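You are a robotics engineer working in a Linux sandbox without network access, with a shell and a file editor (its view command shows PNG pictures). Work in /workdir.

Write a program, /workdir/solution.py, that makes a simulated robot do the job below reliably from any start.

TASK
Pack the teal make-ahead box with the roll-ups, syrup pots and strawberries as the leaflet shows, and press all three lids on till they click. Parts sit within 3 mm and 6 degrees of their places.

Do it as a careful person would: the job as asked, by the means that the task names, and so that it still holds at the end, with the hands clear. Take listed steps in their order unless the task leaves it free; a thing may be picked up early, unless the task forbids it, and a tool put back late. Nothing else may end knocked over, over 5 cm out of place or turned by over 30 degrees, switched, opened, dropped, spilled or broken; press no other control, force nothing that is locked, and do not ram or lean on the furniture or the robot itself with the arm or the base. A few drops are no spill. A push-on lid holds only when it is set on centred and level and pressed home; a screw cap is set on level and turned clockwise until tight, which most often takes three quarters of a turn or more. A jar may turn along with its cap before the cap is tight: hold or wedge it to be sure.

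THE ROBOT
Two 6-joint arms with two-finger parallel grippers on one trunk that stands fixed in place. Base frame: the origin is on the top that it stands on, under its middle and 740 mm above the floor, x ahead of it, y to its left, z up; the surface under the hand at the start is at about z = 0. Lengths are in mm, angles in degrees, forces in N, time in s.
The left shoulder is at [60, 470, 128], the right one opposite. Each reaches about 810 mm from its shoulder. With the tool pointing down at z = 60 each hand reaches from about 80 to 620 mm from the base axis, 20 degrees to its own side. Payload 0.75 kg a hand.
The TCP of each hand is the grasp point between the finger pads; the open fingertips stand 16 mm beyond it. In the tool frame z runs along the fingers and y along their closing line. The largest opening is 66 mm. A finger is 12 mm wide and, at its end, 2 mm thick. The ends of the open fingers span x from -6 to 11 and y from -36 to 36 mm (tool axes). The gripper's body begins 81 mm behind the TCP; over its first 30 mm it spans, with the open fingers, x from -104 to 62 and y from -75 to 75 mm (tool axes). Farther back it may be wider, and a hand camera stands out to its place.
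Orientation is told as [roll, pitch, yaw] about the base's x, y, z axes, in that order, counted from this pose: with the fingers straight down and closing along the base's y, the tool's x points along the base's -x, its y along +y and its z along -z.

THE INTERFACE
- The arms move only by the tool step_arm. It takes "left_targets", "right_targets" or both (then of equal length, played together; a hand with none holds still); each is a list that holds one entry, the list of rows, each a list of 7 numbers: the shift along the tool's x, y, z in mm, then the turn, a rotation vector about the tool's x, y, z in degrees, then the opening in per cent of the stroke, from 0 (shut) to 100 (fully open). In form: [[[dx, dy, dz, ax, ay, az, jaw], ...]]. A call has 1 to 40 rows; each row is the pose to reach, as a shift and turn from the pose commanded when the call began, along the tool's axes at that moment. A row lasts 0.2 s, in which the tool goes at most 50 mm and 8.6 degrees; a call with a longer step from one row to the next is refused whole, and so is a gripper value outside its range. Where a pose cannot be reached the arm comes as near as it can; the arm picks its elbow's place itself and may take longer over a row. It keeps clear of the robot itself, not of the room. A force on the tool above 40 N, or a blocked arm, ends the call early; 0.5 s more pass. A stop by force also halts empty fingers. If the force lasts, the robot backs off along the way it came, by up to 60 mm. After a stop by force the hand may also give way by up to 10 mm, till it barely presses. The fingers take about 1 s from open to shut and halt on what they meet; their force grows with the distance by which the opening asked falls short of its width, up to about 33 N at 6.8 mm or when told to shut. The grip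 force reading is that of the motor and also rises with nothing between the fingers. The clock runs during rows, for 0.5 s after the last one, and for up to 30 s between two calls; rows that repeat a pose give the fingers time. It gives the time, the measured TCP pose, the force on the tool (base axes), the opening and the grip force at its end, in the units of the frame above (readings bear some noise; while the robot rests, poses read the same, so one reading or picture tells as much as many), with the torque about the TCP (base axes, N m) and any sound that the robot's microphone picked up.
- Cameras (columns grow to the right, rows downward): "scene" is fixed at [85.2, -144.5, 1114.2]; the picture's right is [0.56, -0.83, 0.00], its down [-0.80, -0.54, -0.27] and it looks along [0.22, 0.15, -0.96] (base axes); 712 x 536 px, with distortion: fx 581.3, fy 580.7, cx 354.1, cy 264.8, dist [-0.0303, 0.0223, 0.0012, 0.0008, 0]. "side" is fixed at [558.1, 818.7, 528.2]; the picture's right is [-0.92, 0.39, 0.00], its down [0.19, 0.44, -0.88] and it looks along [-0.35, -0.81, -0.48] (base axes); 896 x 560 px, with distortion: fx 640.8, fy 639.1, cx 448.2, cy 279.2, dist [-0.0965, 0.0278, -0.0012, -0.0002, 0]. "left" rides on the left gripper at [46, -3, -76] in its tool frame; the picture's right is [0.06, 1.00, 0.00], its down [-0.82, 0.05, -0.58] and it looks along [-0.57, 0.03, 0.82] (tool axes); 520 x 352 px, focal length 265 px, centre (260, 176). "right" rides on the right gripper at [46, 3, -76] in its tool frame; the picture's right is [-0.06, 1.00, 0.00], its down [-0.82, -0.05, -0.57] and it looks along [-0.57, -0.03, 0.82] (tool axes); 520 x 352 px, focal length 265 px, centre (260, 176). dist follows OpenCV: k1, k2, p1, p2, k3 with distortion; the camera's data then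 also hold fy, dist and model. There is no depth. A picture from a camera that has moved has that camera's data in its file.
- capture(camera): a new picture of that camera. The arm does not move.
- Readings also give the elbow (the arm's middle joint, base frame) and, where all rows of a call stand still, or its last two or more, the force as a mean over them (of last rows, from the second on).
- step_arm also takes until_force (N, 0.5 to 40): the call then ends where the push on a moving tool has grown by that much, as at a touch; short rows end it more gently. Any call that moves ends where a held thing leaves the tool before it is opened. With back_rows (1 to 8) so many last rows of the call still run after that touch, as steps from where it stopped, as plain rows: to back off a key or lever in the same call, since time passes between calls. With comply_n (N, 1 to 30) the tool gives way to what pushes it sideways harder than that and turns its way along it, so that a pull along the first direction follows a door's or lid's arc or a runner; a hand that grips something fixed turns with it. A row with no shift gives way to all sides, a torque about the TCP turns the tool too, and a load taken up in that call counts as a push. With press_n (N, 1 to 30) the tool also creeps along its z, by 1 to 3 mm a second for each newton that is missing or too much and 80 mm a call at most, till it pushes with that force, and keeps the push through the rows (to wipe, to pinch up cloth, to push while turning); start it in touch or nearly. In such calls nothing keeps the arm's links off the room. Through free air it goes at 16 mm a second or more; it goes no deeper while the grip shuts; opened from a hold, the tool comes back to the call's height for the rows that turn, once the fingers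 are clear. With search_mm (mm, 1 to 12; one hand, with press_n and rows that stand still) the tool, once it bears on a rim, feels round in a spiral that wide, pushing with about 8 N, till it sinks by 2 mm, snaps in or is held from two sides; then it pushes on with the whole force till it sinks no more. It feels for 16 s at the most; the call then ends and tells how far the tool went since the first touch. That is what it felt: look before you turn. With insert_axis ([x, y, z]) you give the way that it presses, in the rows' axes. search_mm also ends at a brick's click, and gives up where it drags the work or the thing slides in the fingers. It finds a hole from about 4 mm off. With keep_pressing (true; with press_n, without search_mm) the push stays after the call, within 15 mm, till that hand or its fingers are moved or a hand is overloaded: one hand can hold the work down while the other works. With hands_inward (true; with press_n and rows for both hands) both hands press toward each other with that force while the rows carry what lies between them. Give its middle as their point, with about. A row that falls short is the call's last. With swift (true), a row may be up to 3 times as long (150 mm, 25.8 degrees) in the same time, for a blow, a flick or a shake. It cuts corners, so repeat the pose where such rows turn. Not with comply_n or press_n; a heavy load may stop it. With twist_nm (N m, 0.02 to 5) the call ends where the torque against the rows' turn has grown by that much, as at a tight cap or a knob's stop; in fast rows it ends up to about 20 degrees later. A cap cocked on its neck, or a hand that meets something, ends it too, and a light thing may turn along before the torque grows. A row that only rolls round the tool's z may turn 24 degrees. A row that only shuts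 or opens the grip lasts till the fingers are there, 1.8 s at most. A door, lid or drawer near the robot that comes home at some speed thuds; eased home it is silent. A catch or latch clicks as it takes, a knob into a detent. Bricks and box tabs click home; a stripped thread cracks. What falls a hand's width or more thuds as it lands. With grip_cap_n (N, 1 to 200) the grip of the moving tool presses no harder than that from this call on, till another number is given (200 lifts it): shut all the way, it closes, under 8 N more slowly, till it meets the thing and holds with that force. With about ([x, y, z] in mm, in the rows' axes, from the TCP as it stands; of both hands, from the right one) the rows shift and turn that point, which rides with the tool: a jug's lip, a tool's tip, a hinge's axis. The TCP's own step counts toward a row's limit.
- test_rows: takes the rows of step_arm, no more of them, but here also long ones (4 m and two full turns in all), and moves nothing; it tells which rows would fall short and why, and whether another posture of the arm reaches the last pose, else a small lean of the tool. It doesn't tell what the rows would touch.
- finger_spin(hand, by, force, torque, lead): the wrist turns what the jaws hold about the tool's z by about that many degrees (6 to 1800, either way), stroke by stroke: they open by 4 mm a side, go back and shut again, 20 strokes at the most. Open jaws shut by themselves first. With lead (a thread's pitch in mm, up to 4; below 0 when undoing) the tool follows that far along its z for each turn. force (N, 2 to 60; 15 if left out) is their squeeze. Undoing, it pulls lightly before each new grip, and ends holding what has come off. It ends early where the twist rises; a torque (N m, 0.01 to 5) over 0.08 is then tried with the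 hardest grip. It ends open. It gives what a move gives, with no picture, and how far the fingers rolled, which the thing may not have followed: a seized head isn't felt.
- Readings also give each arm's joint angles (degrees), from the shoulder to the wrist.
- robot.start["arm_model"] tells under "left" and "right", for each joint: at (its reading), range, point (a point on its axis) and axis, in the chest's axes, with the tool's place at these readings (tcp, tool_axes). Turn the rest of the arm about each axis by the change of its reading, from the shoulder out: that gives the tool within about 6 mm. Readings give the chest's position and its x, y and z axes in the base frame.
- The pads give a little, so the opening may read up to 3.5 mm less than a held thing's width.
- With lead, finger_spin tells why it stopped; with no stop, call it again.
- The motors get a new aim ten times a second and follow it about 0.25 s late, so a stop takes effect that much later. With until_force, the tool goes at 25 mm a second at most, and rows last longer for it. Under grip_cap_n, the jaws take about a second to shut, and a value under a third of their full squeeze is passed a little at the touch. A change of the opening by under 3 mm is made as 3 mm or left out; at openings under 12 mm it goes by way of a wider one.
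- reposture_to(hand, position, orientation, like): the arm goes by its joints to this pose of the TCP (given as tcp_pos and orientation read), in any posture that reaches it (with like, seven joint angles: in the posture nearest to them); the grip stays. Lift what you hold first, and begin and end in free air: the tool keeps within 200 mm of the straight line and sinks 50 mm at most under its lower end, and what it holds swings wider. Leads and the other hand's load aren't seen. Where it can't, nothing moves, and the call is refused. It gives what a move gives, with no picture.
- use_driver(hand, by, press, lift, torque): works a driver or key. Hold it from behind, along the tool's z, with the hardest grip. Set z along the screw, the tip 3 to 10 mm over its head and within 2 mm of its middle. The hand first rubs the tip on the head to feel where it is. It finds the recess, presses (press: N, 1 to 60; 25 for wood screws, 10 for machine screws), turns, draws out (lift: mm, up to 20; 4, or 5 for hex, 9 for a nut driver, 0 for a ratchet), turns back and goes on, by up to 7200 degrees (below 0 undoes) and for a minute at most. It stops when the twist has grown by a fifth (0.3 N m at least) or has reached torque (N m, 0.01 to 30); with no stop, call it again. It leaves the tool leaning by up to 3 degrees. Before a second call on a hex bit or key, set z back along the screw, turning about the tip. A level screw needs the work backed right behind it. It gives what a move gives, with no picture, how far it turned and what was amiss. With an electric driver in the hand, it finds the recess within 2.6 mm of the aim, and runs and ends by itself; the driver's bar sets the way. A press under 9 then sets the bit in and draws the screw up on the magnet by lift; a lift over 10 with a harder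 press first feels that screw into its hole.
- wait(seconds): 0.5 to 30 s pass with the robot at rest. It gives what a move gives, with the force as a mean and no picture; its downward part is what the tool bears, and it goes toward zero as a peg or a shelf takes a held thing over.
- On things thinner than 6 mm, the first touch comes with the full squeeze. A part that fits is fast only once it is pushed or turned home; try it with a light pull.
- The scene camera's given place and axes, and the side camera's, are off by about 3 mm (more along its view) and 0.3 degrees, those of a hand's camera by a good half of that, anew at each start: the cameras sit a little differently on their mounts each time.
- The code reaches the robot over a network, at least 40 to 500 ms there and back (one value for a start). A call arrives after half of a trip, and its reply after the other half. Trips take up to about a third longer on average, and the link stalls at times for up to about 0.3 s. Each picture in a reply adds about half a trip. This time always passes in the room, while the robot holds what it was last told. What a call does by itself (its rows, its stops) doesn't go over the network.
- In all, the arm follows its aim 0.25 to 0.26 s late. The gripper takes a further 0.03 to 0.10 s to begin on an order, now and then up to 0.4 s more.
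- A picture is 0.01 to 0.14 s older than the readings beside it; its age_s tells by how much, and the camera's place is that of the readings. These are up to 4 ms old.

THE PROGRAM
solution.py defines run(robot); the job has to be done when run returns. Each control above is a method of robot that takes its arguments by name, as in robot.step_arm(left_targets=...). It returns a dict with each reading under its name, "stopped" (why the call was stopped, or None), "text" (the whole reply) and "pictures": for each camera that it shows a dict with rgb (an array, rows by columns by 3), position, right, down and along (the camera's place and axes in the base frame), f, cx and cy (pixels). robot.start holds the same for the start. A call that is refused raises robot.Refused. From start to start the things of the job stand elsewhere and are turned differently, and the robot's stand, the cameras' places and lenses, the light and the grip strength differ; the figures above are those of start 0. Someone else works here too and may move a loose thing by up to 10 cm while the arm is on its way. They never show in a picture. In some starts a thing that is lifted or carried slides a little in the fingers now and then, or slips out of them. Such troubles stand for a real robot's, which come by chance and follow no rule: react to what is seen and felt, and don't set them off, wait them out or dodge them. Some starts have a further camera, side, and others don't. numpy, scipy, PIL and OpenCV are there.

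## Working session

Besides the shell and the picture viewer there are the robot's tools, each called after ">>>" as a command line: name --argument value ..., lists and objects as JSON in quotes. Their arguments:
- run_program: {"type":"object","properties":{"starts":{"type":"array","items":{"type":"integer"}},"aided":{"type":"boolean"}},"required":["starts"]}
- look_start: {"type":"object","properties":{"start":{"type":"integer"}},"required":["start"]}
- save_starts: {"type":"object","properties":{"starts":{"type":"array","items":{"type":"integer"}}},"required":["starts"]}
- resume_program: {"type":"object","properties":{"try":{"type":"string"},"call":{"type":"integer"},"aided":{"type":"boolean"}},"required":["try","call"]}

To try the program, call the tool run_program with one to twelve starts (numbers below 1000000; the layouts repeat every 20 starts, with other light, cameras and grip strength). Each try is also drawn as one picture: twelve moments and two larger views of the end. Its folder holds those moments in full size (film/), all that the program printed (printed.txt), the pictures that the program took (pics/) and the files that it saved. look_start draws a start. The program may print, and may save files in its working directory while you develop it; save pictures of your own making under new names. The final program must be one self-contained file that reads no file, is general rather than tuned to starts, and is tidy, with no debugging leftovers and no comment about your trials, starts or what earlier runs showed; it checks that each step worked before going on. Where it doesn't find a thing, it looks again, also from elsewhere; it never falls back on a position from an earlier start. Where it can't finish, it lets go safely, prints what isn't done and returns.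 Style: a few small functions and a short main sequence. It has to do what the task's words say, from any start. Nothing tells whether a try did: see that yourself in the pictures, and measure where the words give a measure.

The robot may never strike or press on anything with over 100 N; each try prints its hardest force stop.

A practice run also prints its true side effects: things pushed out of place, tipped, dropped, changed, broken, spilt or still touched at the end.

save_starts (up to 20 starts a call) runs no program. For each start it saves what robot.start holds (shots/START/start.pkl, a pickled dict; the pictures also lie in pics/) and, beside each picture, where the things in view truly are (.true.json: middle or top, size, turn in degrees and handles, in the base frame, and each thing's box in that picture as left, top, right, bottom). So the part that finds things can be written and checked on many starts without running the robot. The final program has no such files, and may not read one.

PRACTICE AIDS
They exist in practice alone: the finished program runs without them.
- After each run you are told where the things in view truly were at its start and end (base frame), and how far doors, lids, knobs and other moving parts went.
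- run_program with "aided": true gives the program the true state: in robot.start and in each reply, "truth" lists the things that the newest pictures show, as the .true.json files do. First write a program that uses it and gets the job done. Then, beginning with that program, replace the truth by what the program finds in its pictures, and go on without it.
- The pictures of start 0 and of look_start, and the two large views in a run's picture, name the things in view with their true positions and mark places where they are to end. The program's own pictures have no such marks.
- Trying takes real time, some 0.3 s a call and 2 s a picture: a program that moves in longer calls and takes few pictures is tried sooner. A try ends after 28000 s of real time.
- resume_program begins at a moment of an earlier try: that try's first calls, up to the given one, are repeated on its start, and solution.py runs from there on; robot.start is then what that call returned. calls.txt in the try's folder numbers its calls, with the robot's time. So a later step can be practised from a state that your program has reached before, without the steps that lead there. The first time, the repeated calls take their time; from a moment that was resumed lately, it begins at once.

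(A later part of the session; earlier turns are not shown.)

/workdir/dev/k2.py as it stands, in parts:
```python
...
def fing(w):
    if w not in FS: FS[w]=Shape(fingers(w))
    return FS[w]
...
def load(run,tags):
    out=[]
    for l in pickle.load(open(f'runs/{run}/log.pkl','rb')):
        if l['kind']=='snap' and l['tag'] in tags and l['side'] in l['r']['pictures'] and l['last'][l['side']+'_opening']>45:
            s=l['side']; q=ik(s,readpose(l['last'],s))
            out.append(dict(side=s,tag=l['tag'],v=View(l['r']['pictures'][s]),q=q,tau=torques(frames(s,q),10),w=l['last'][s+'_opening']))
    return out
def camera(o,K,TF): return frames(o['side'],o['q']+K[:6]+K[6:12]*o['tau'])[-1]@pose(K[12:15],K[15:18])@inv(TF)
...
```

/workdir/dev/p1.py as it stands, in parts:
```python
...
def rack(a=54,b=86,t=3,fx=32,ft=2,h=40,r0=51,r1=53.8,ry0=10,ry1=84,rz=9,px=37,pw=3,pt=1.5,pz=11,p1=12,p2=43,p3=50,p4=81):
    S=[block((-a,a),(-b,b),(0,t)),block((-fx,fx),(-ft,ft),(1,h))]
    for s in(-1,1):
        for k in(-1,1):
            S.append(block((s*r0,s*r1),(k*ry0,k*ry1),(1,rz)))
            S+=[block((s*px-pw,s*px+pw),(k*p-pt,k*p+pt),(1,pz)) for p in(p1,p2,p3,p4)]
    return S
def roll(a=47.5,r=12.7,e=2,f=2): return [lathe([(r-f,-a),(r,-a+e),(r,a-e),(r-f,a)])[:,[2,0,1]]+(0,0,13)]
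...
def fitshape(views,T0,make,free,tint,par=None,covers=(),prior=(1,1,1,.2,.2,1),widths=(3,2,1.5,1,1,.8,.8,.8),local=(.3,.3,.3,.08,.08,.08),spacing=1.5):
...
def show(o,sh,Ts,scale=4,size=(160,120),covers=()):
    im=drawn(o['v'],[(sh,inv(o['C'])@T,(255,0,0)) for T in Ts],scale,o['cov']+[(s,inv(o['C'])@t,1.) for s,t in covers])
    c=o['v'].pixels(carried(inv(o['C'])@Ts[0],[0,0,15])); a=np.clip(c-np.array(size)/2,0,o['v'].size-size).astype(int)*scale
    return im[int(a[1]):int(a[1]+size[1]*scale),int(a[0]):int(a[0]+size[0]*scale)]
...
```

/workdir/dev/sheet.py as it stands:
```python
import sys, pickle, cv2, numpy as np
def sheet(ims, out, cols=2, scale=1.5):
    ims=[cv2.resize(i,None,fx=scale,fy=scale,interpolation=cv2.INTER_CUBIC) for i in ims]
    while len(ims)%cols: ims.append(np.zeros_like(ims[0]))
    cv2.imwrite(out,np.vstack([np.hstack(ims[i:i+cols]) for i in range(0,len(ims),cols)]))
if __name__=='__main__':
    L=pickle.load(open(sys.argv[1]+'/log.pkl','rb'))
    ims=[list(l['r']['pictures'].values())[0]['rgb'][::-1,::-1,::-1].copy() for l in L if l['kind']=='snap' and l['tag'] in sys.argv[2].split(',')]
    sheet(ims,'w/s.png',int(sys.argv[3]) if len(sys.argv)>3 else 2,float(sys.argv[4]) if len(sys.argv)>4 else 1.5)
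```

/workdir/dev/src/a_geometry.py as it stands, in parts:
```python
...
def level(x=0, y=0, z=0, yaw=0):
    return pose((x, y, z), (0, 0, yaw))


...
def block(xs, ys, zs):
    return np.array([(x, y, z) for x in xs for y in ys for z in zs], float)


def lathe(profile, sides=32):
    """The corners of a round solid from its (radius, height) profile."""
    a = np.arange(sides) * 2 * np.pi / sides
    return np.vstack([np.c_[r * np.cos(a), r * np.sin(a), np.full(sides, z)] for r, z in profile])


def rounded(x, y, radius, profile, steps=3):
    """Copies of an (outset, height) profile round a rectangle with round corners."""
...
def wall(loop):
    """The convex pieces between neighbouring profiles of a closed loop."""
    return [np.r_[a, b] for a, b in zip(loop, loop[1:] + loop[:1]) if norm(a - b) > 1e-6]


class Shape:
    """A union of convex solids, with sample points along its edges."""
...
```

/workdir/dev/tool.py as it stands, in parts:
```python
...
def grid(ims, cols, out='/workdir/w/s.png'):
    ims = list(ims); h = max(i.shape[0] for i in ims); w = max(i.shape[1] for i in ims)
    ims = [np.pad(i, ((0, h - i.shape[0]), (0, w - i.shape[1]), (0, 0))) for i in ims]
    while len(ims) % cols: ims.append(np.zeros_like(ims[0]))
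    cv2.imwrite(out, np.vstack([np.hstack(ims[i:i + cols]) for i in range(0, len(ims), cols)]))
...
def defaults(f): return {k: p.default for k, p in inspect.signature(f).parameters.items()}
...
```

View /workdir/w/s.png

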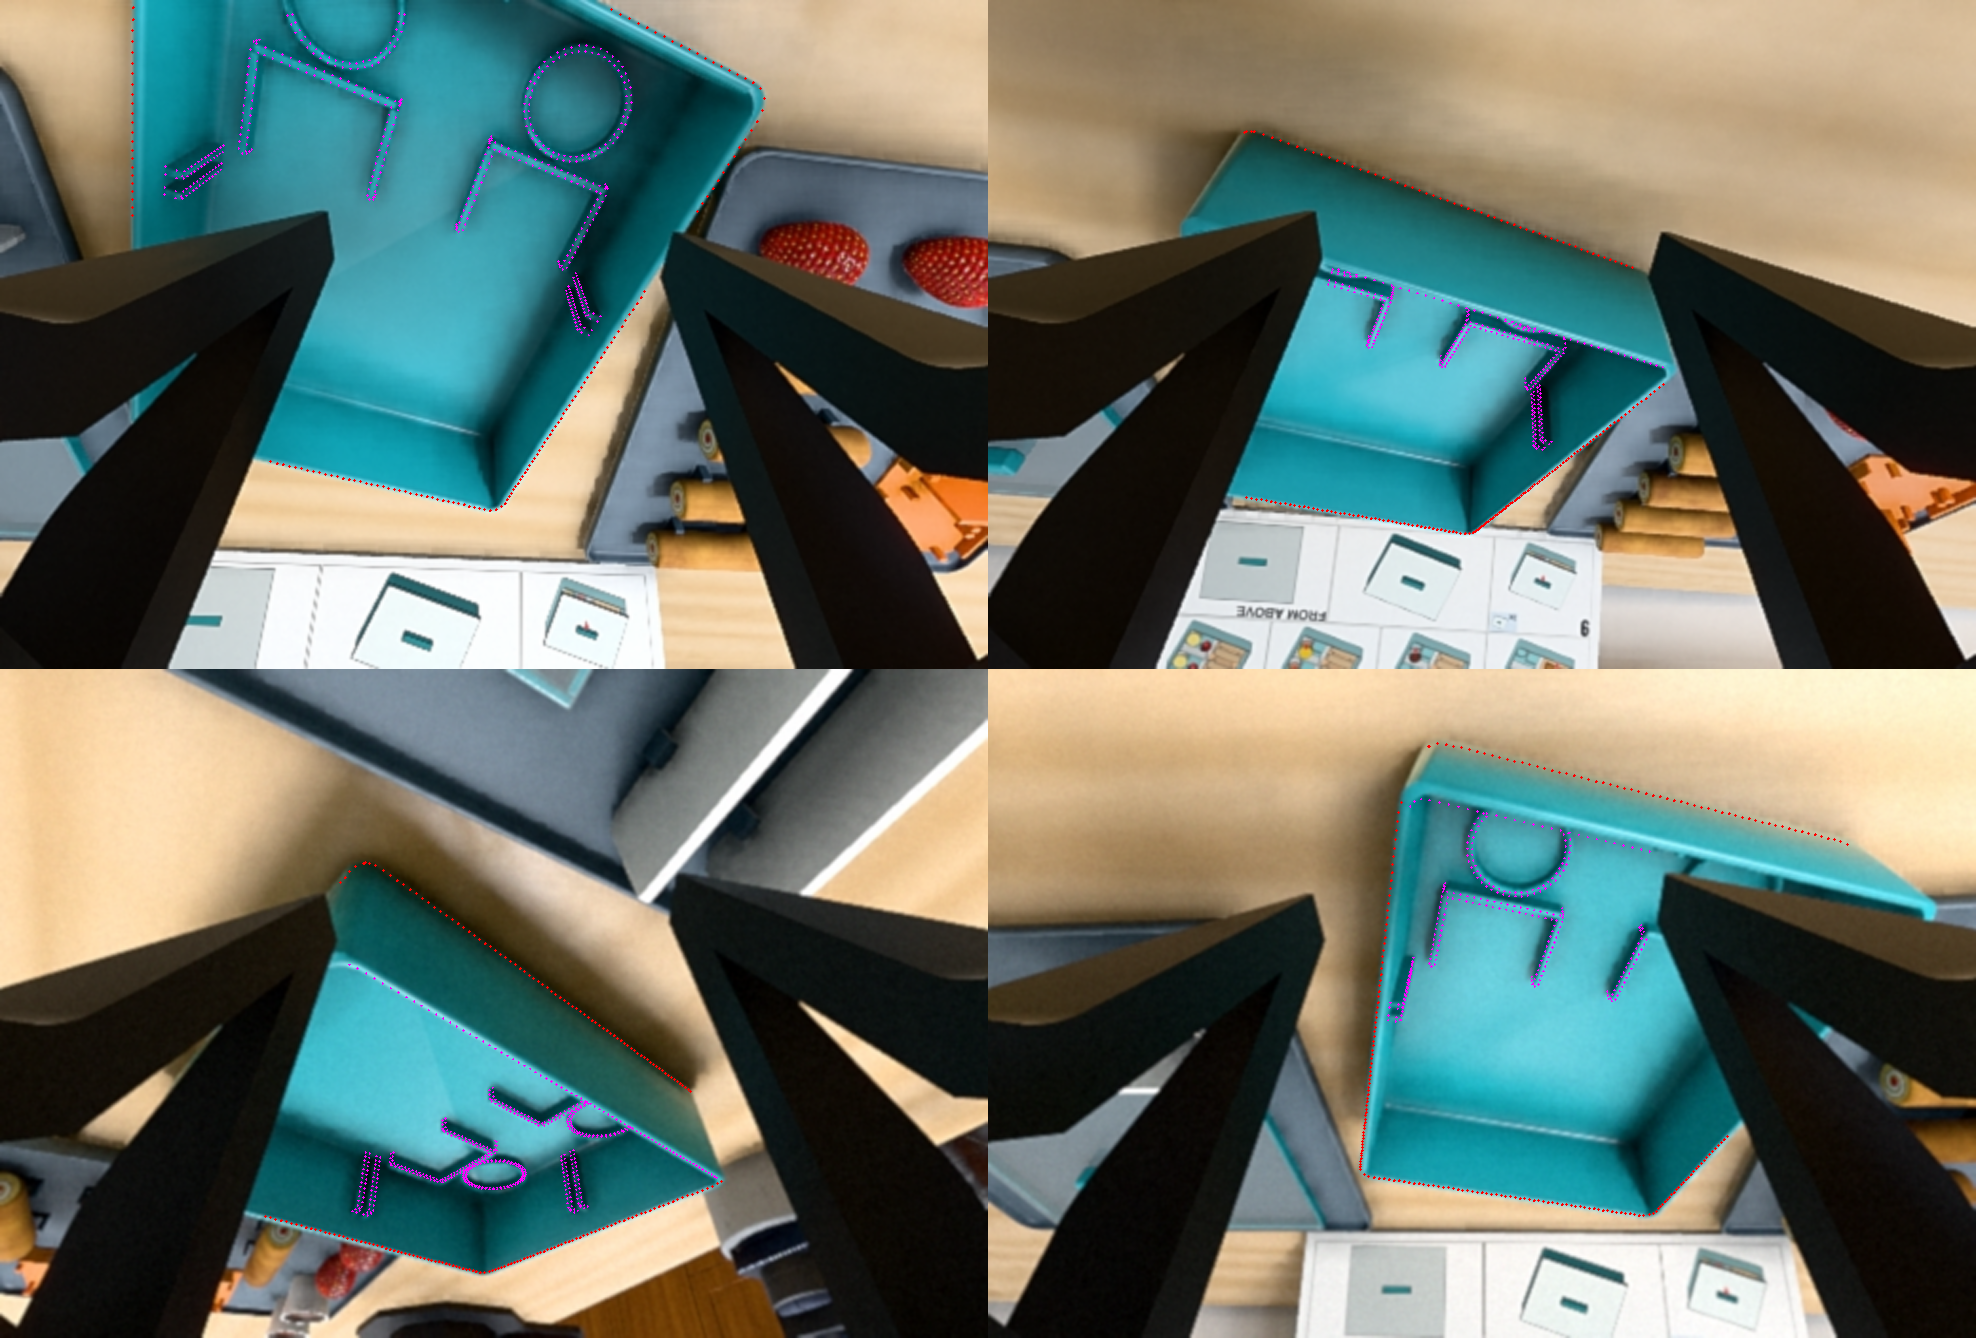

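```bash
cd /workdir; python dev/sheet.py runs/008_start13 lid 3 1.25; cp w/s.png w/s1.png; python dev/sheet.py runs/008_start13 rack,pot 3 1.25
```

```text
(no output)
```

View /workdir/w/s1.png

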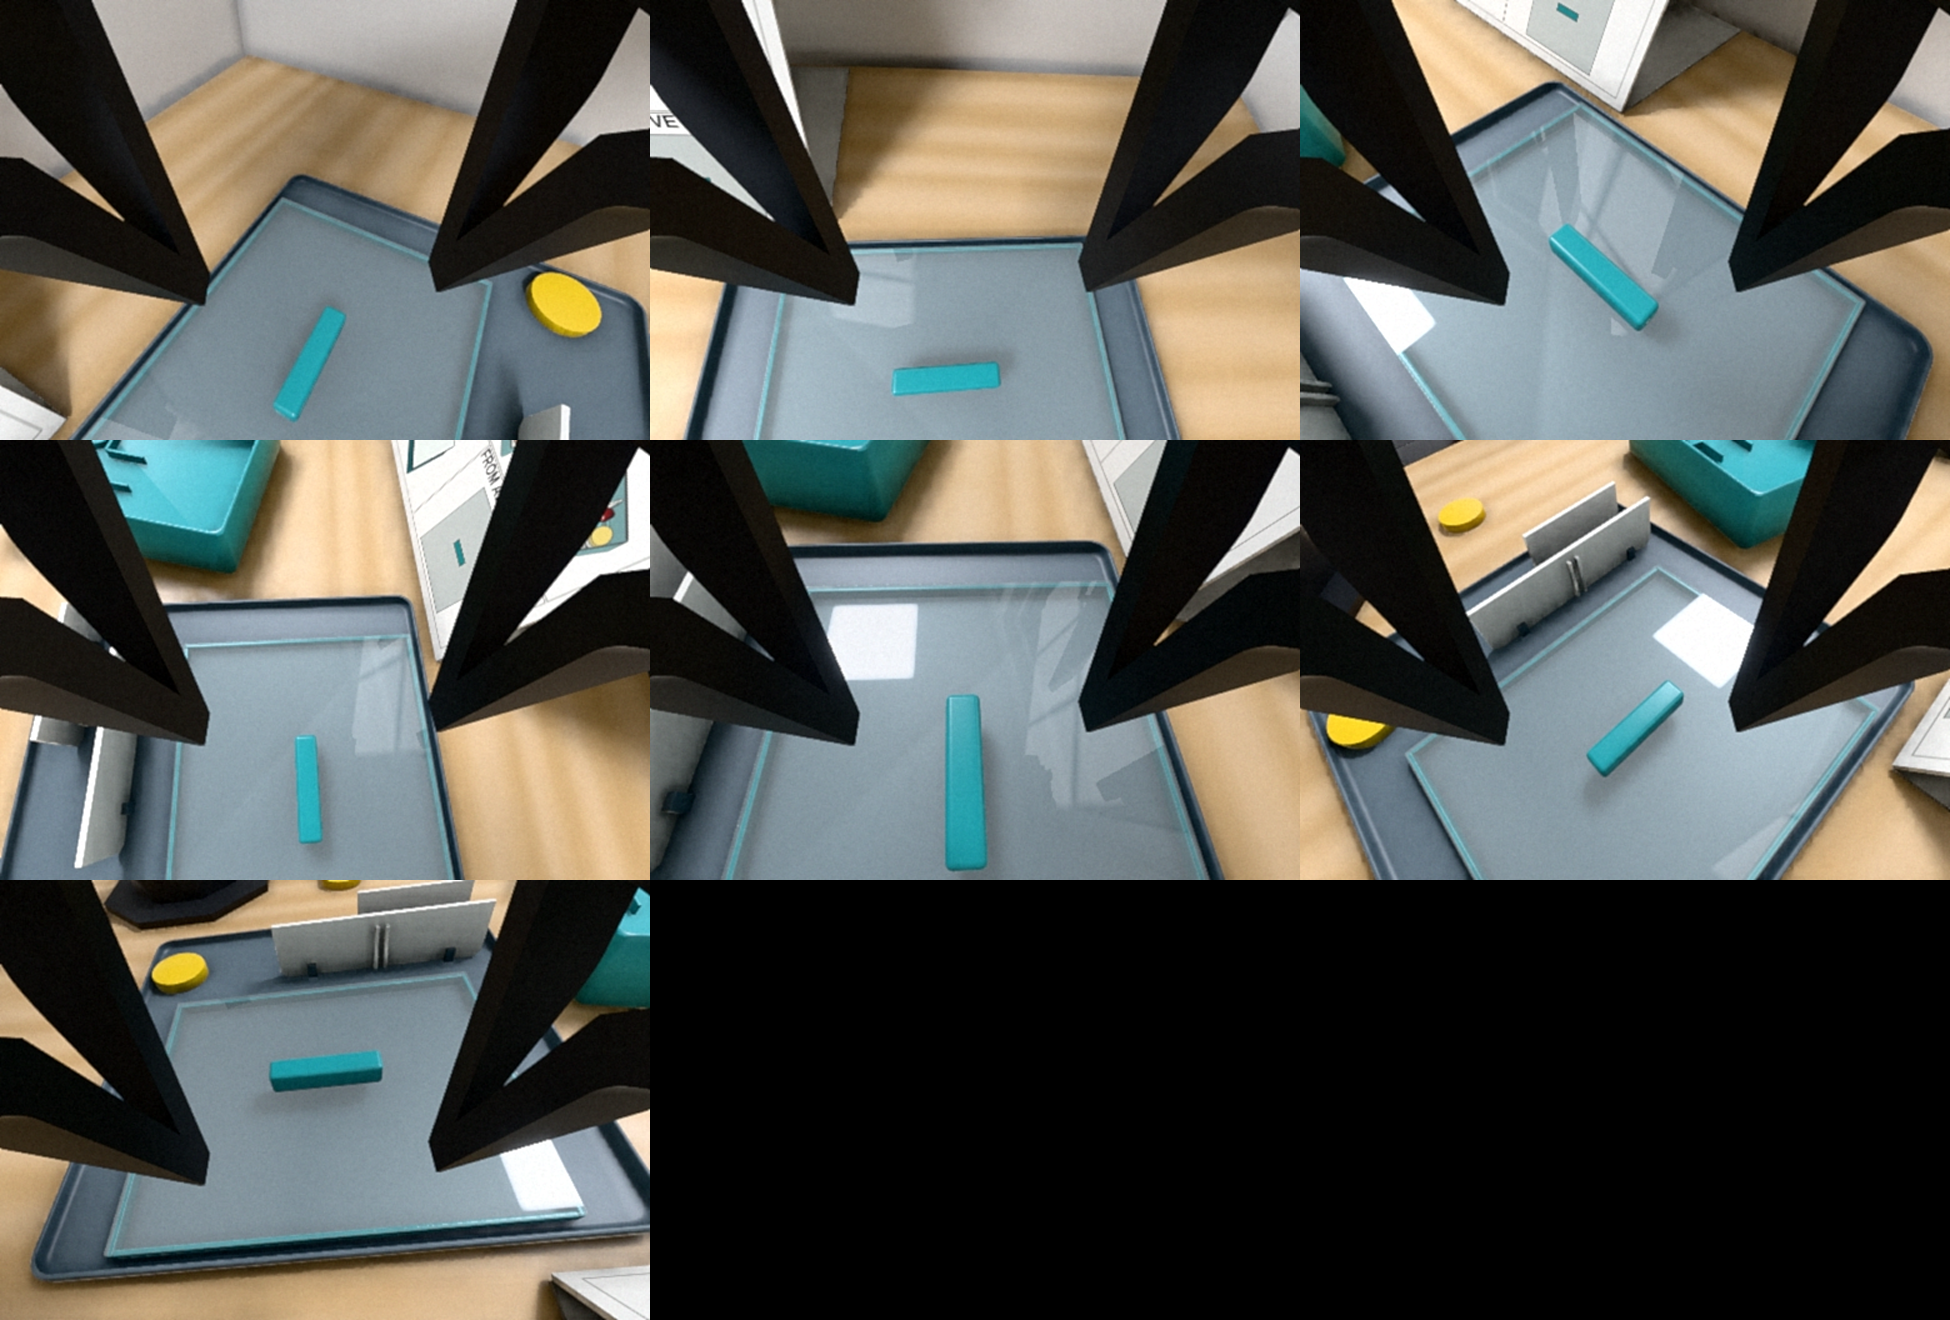

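View /workdir/w/s.png

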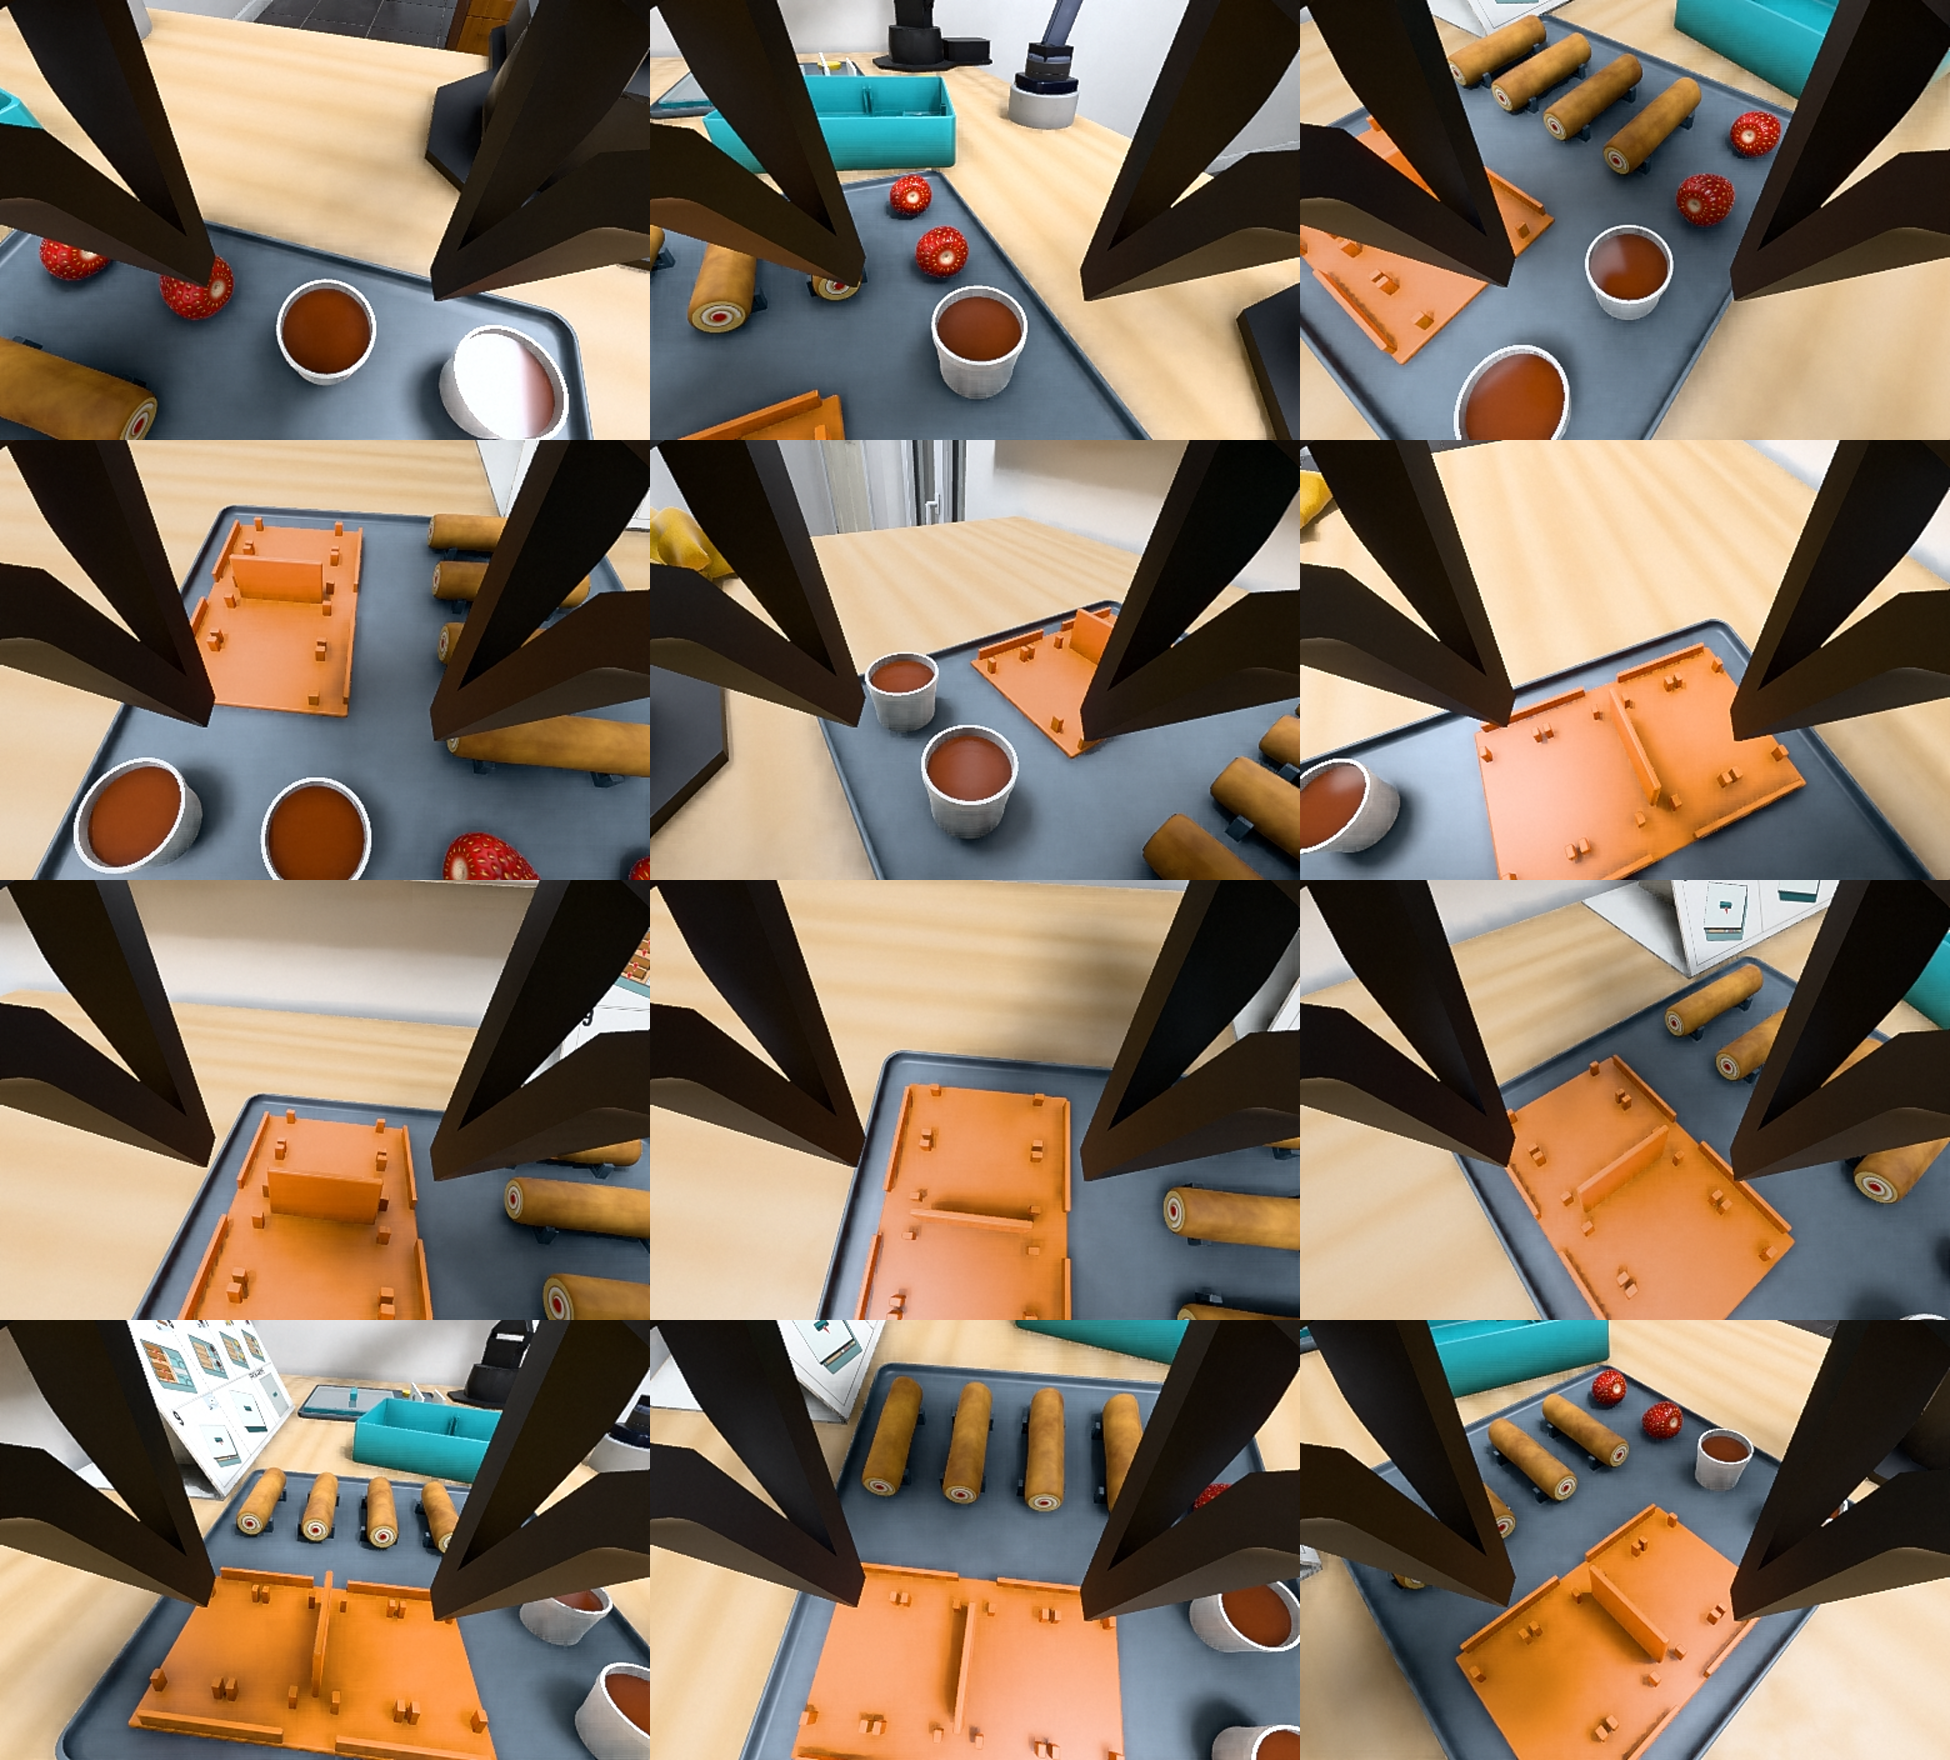

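```bash
cd /workdir; cat > dev/p2.py <<'E'
AR2=__import__('sys').argv[1:]; __import__('sys').argv[1:]=[]; exec(open('dev/p1.py').read())
x,bpar,TF=pickle.load(open('w/kin13b.pkl','rb'))
O=load('008_start13',('box','berry','pot','rack','lid'))
for o in O:
    o['C']=camera(o,x[3:21] if o['side']=='left' else x[21:],TF[o['side']]); o['cov']=[(fing(o['w']),TF[o['side']],1.)]
tg=lambda *t:[o for o in O if o['tag'] in t]
def lid2(a=118.5,b=96.5,h=9,t=3,z0=0,hx=35,hy=6.5,hz=27,c=1.5,h0=11):
    return wall(rounded(a,b,.01,[(0,z0),(0,h),(-t,h),(-t,z0)],1))+[np.vstack(rounded(hx,hy,2,[(0,h0),(0,hz-c),(-c,hz)],2))]
def lid3(a=118.5,b=96.5,h=9,t=3,z0=0,hx=35,hy=6.5,hz=27,c=1.5,h0=11):
    S=[block((-a,a),(s*b,s*(b-t)),(z0,h)) for s in(-1,1)]+[block((s*a,s*(a-t)),(-b+.1,b-.1),(z0,h)) for s in(-1,1)]
    return S+[np.vstack(rounded(hx,hy,2,[(0,h0),(0,hz-c),(-c,hz)],2))]
def rack2(a=54,b=86,t=3,fx=30,ft=2,h=40,r0=51,r1=53.9,ry0=12,ry1=81,rz=10,px=34,pw=2.85,pt=1.8,pz=13,p1=10.5,p2=41.7,p3=48.6,p4=79.8): return rack(a,b,t,fx,ft,h,r0,r1,ry0,ry1,rz,px,pw,pt,pz,p1,p2,p3,p4)
def pot2(r0=18,r1=20.5,r2=21,z1=25,h=33,t=1.5): return [lathe([(r0,0),(r1,z1+.1)])]+wall(rounded(r2,r2,r2,[(0,z1),(0,h),(-t,h),(-t,z1)],6))
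if AR2==['1']:
    ims=[]; V=tg('lid')
    p,T=fitshape(V,[level(415,-315,4,-90)],lid3,'a b h t hx hy hz c h0'.split(),teal,prior=(2,2,2,.3,.3,1),widths=(4,3,3,2,2,1.5,1,1,.8,.8,.8),local=(.6,.6,.6,.15,.15,.15)); ims+=[show(V[k],Shape(lid3(**p)),T,1.8,(520,352)) for k in(0,2,5,6)]
    grid(ims,2)
if AR2==['2']:
    ims=[]; V=tg('rack','pot')
    p,T=fitshape(V,[level(410,380,4,-90)],rack2,list(defaults(rack2)),warm,prior=(2,2,2,.3,.3,1),widths=(3,2,2,1.5,1,1,.8,.8,.8),local=(.6,.6,.6,.15,.15,.15)); ims+=[show(V[k],Shape(rack2(**p)),T,2,(330,230)) for k in(5,9,11)]
    V=tg('berry','pot','rack')
    p,T=fitshape(V,[level(xx,225,9,-90) for xx in(372,316,428,484)],roll,'a r e f'.split(),warm,prior=(2,2,2,.3,.3,1),local=(.6,.6,.6,.15,.15,.15)); ims+=[show(V[k],Shape(roll(**p)),T,2,(330,230)) for k in(2,12,20)]
    p,T=fitshape(V[10:16],[level(260,yy,4.5) for yy in(335,410)],pot2,'r0 r1 r2 z1 h t'.split(),white,prior=(2,2,2,.3,.3,1),local=(.6,.6,.6,.15,.15,.15)); ims+=[show(V[k],Shape(pot2(**p)),T,4,(165,115)) for k in(10,11,14)]
    grid(ims,3)
E
python dev/p2.py 1; cp w/s.png w/s1.png; python dev/p2.py 2
```

```text
lid3 a=120.63(0.37), b=100.68(0.30), h=7.73(0.22), t=4.11(0.11), hx=34.69(0.18), hy=7.83(0.08), hz=28.05(0.48), c=4.38(0.56), h0=13.33(0.49) | rms,share [0.65 0.56] [array([ 3.72,  2.04,  1.1 ,  0.64, -0.25, -0.18])]
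rack2 a=53.93(0.14), b=86.11(0.18), t=0.52(0.21), fx=29.71(0.26), ft=1.77(0.10), h=36.59(0.36), r0=50.87(0.13), r1=53.97(0.13), ry0=12.20(0.23), ry1=78.92(0.35), rz=9.09(0.25), px=34.04(0.11), pw=2.84(0.09), pt=1.85(0.08), pz=12.03(0.28), p1=10.52(0.16), p2=41.63(0.18), p3=48.59(0.19), p4=79.68(0.24) | rms,share [0.48 0.81] [array([ 0.08,  0.28,  4.07,  0.3 , -0.19,  0.08])]
roll a=47.60(0.12), r=12.79(0.03), e=2.77(0.24), f=2.10(0.12) | rms,share [0.42 0.79] [array([ 0.03,  0.04,  1.04, -0.  , -0.14,  0.  ]), array([ 0.06,  0.02,  0.75,  0.01, -0.28,  0.03]), array([-0.08,  0.13,  1.4 ,  0.  , -0.12,  0.19]), array([-0.1 ,  0.24,  1.82, -0.01, -0.1 ,  0.16])]
pot2 r0=18.32(0.17), r1=19.33(0.14), r2=21.49(0.08), z1=26.33(0.52), h=32.25(0.50), t=1.93(0.09) | rms,share [0.38 0.76] [array([-0.1 , -0.19,  1.15, -0.06, -0.09,  0.03]), array([-0.16, -0.02,  0.83, -0.03, -0.13,  0.1 ])]
```

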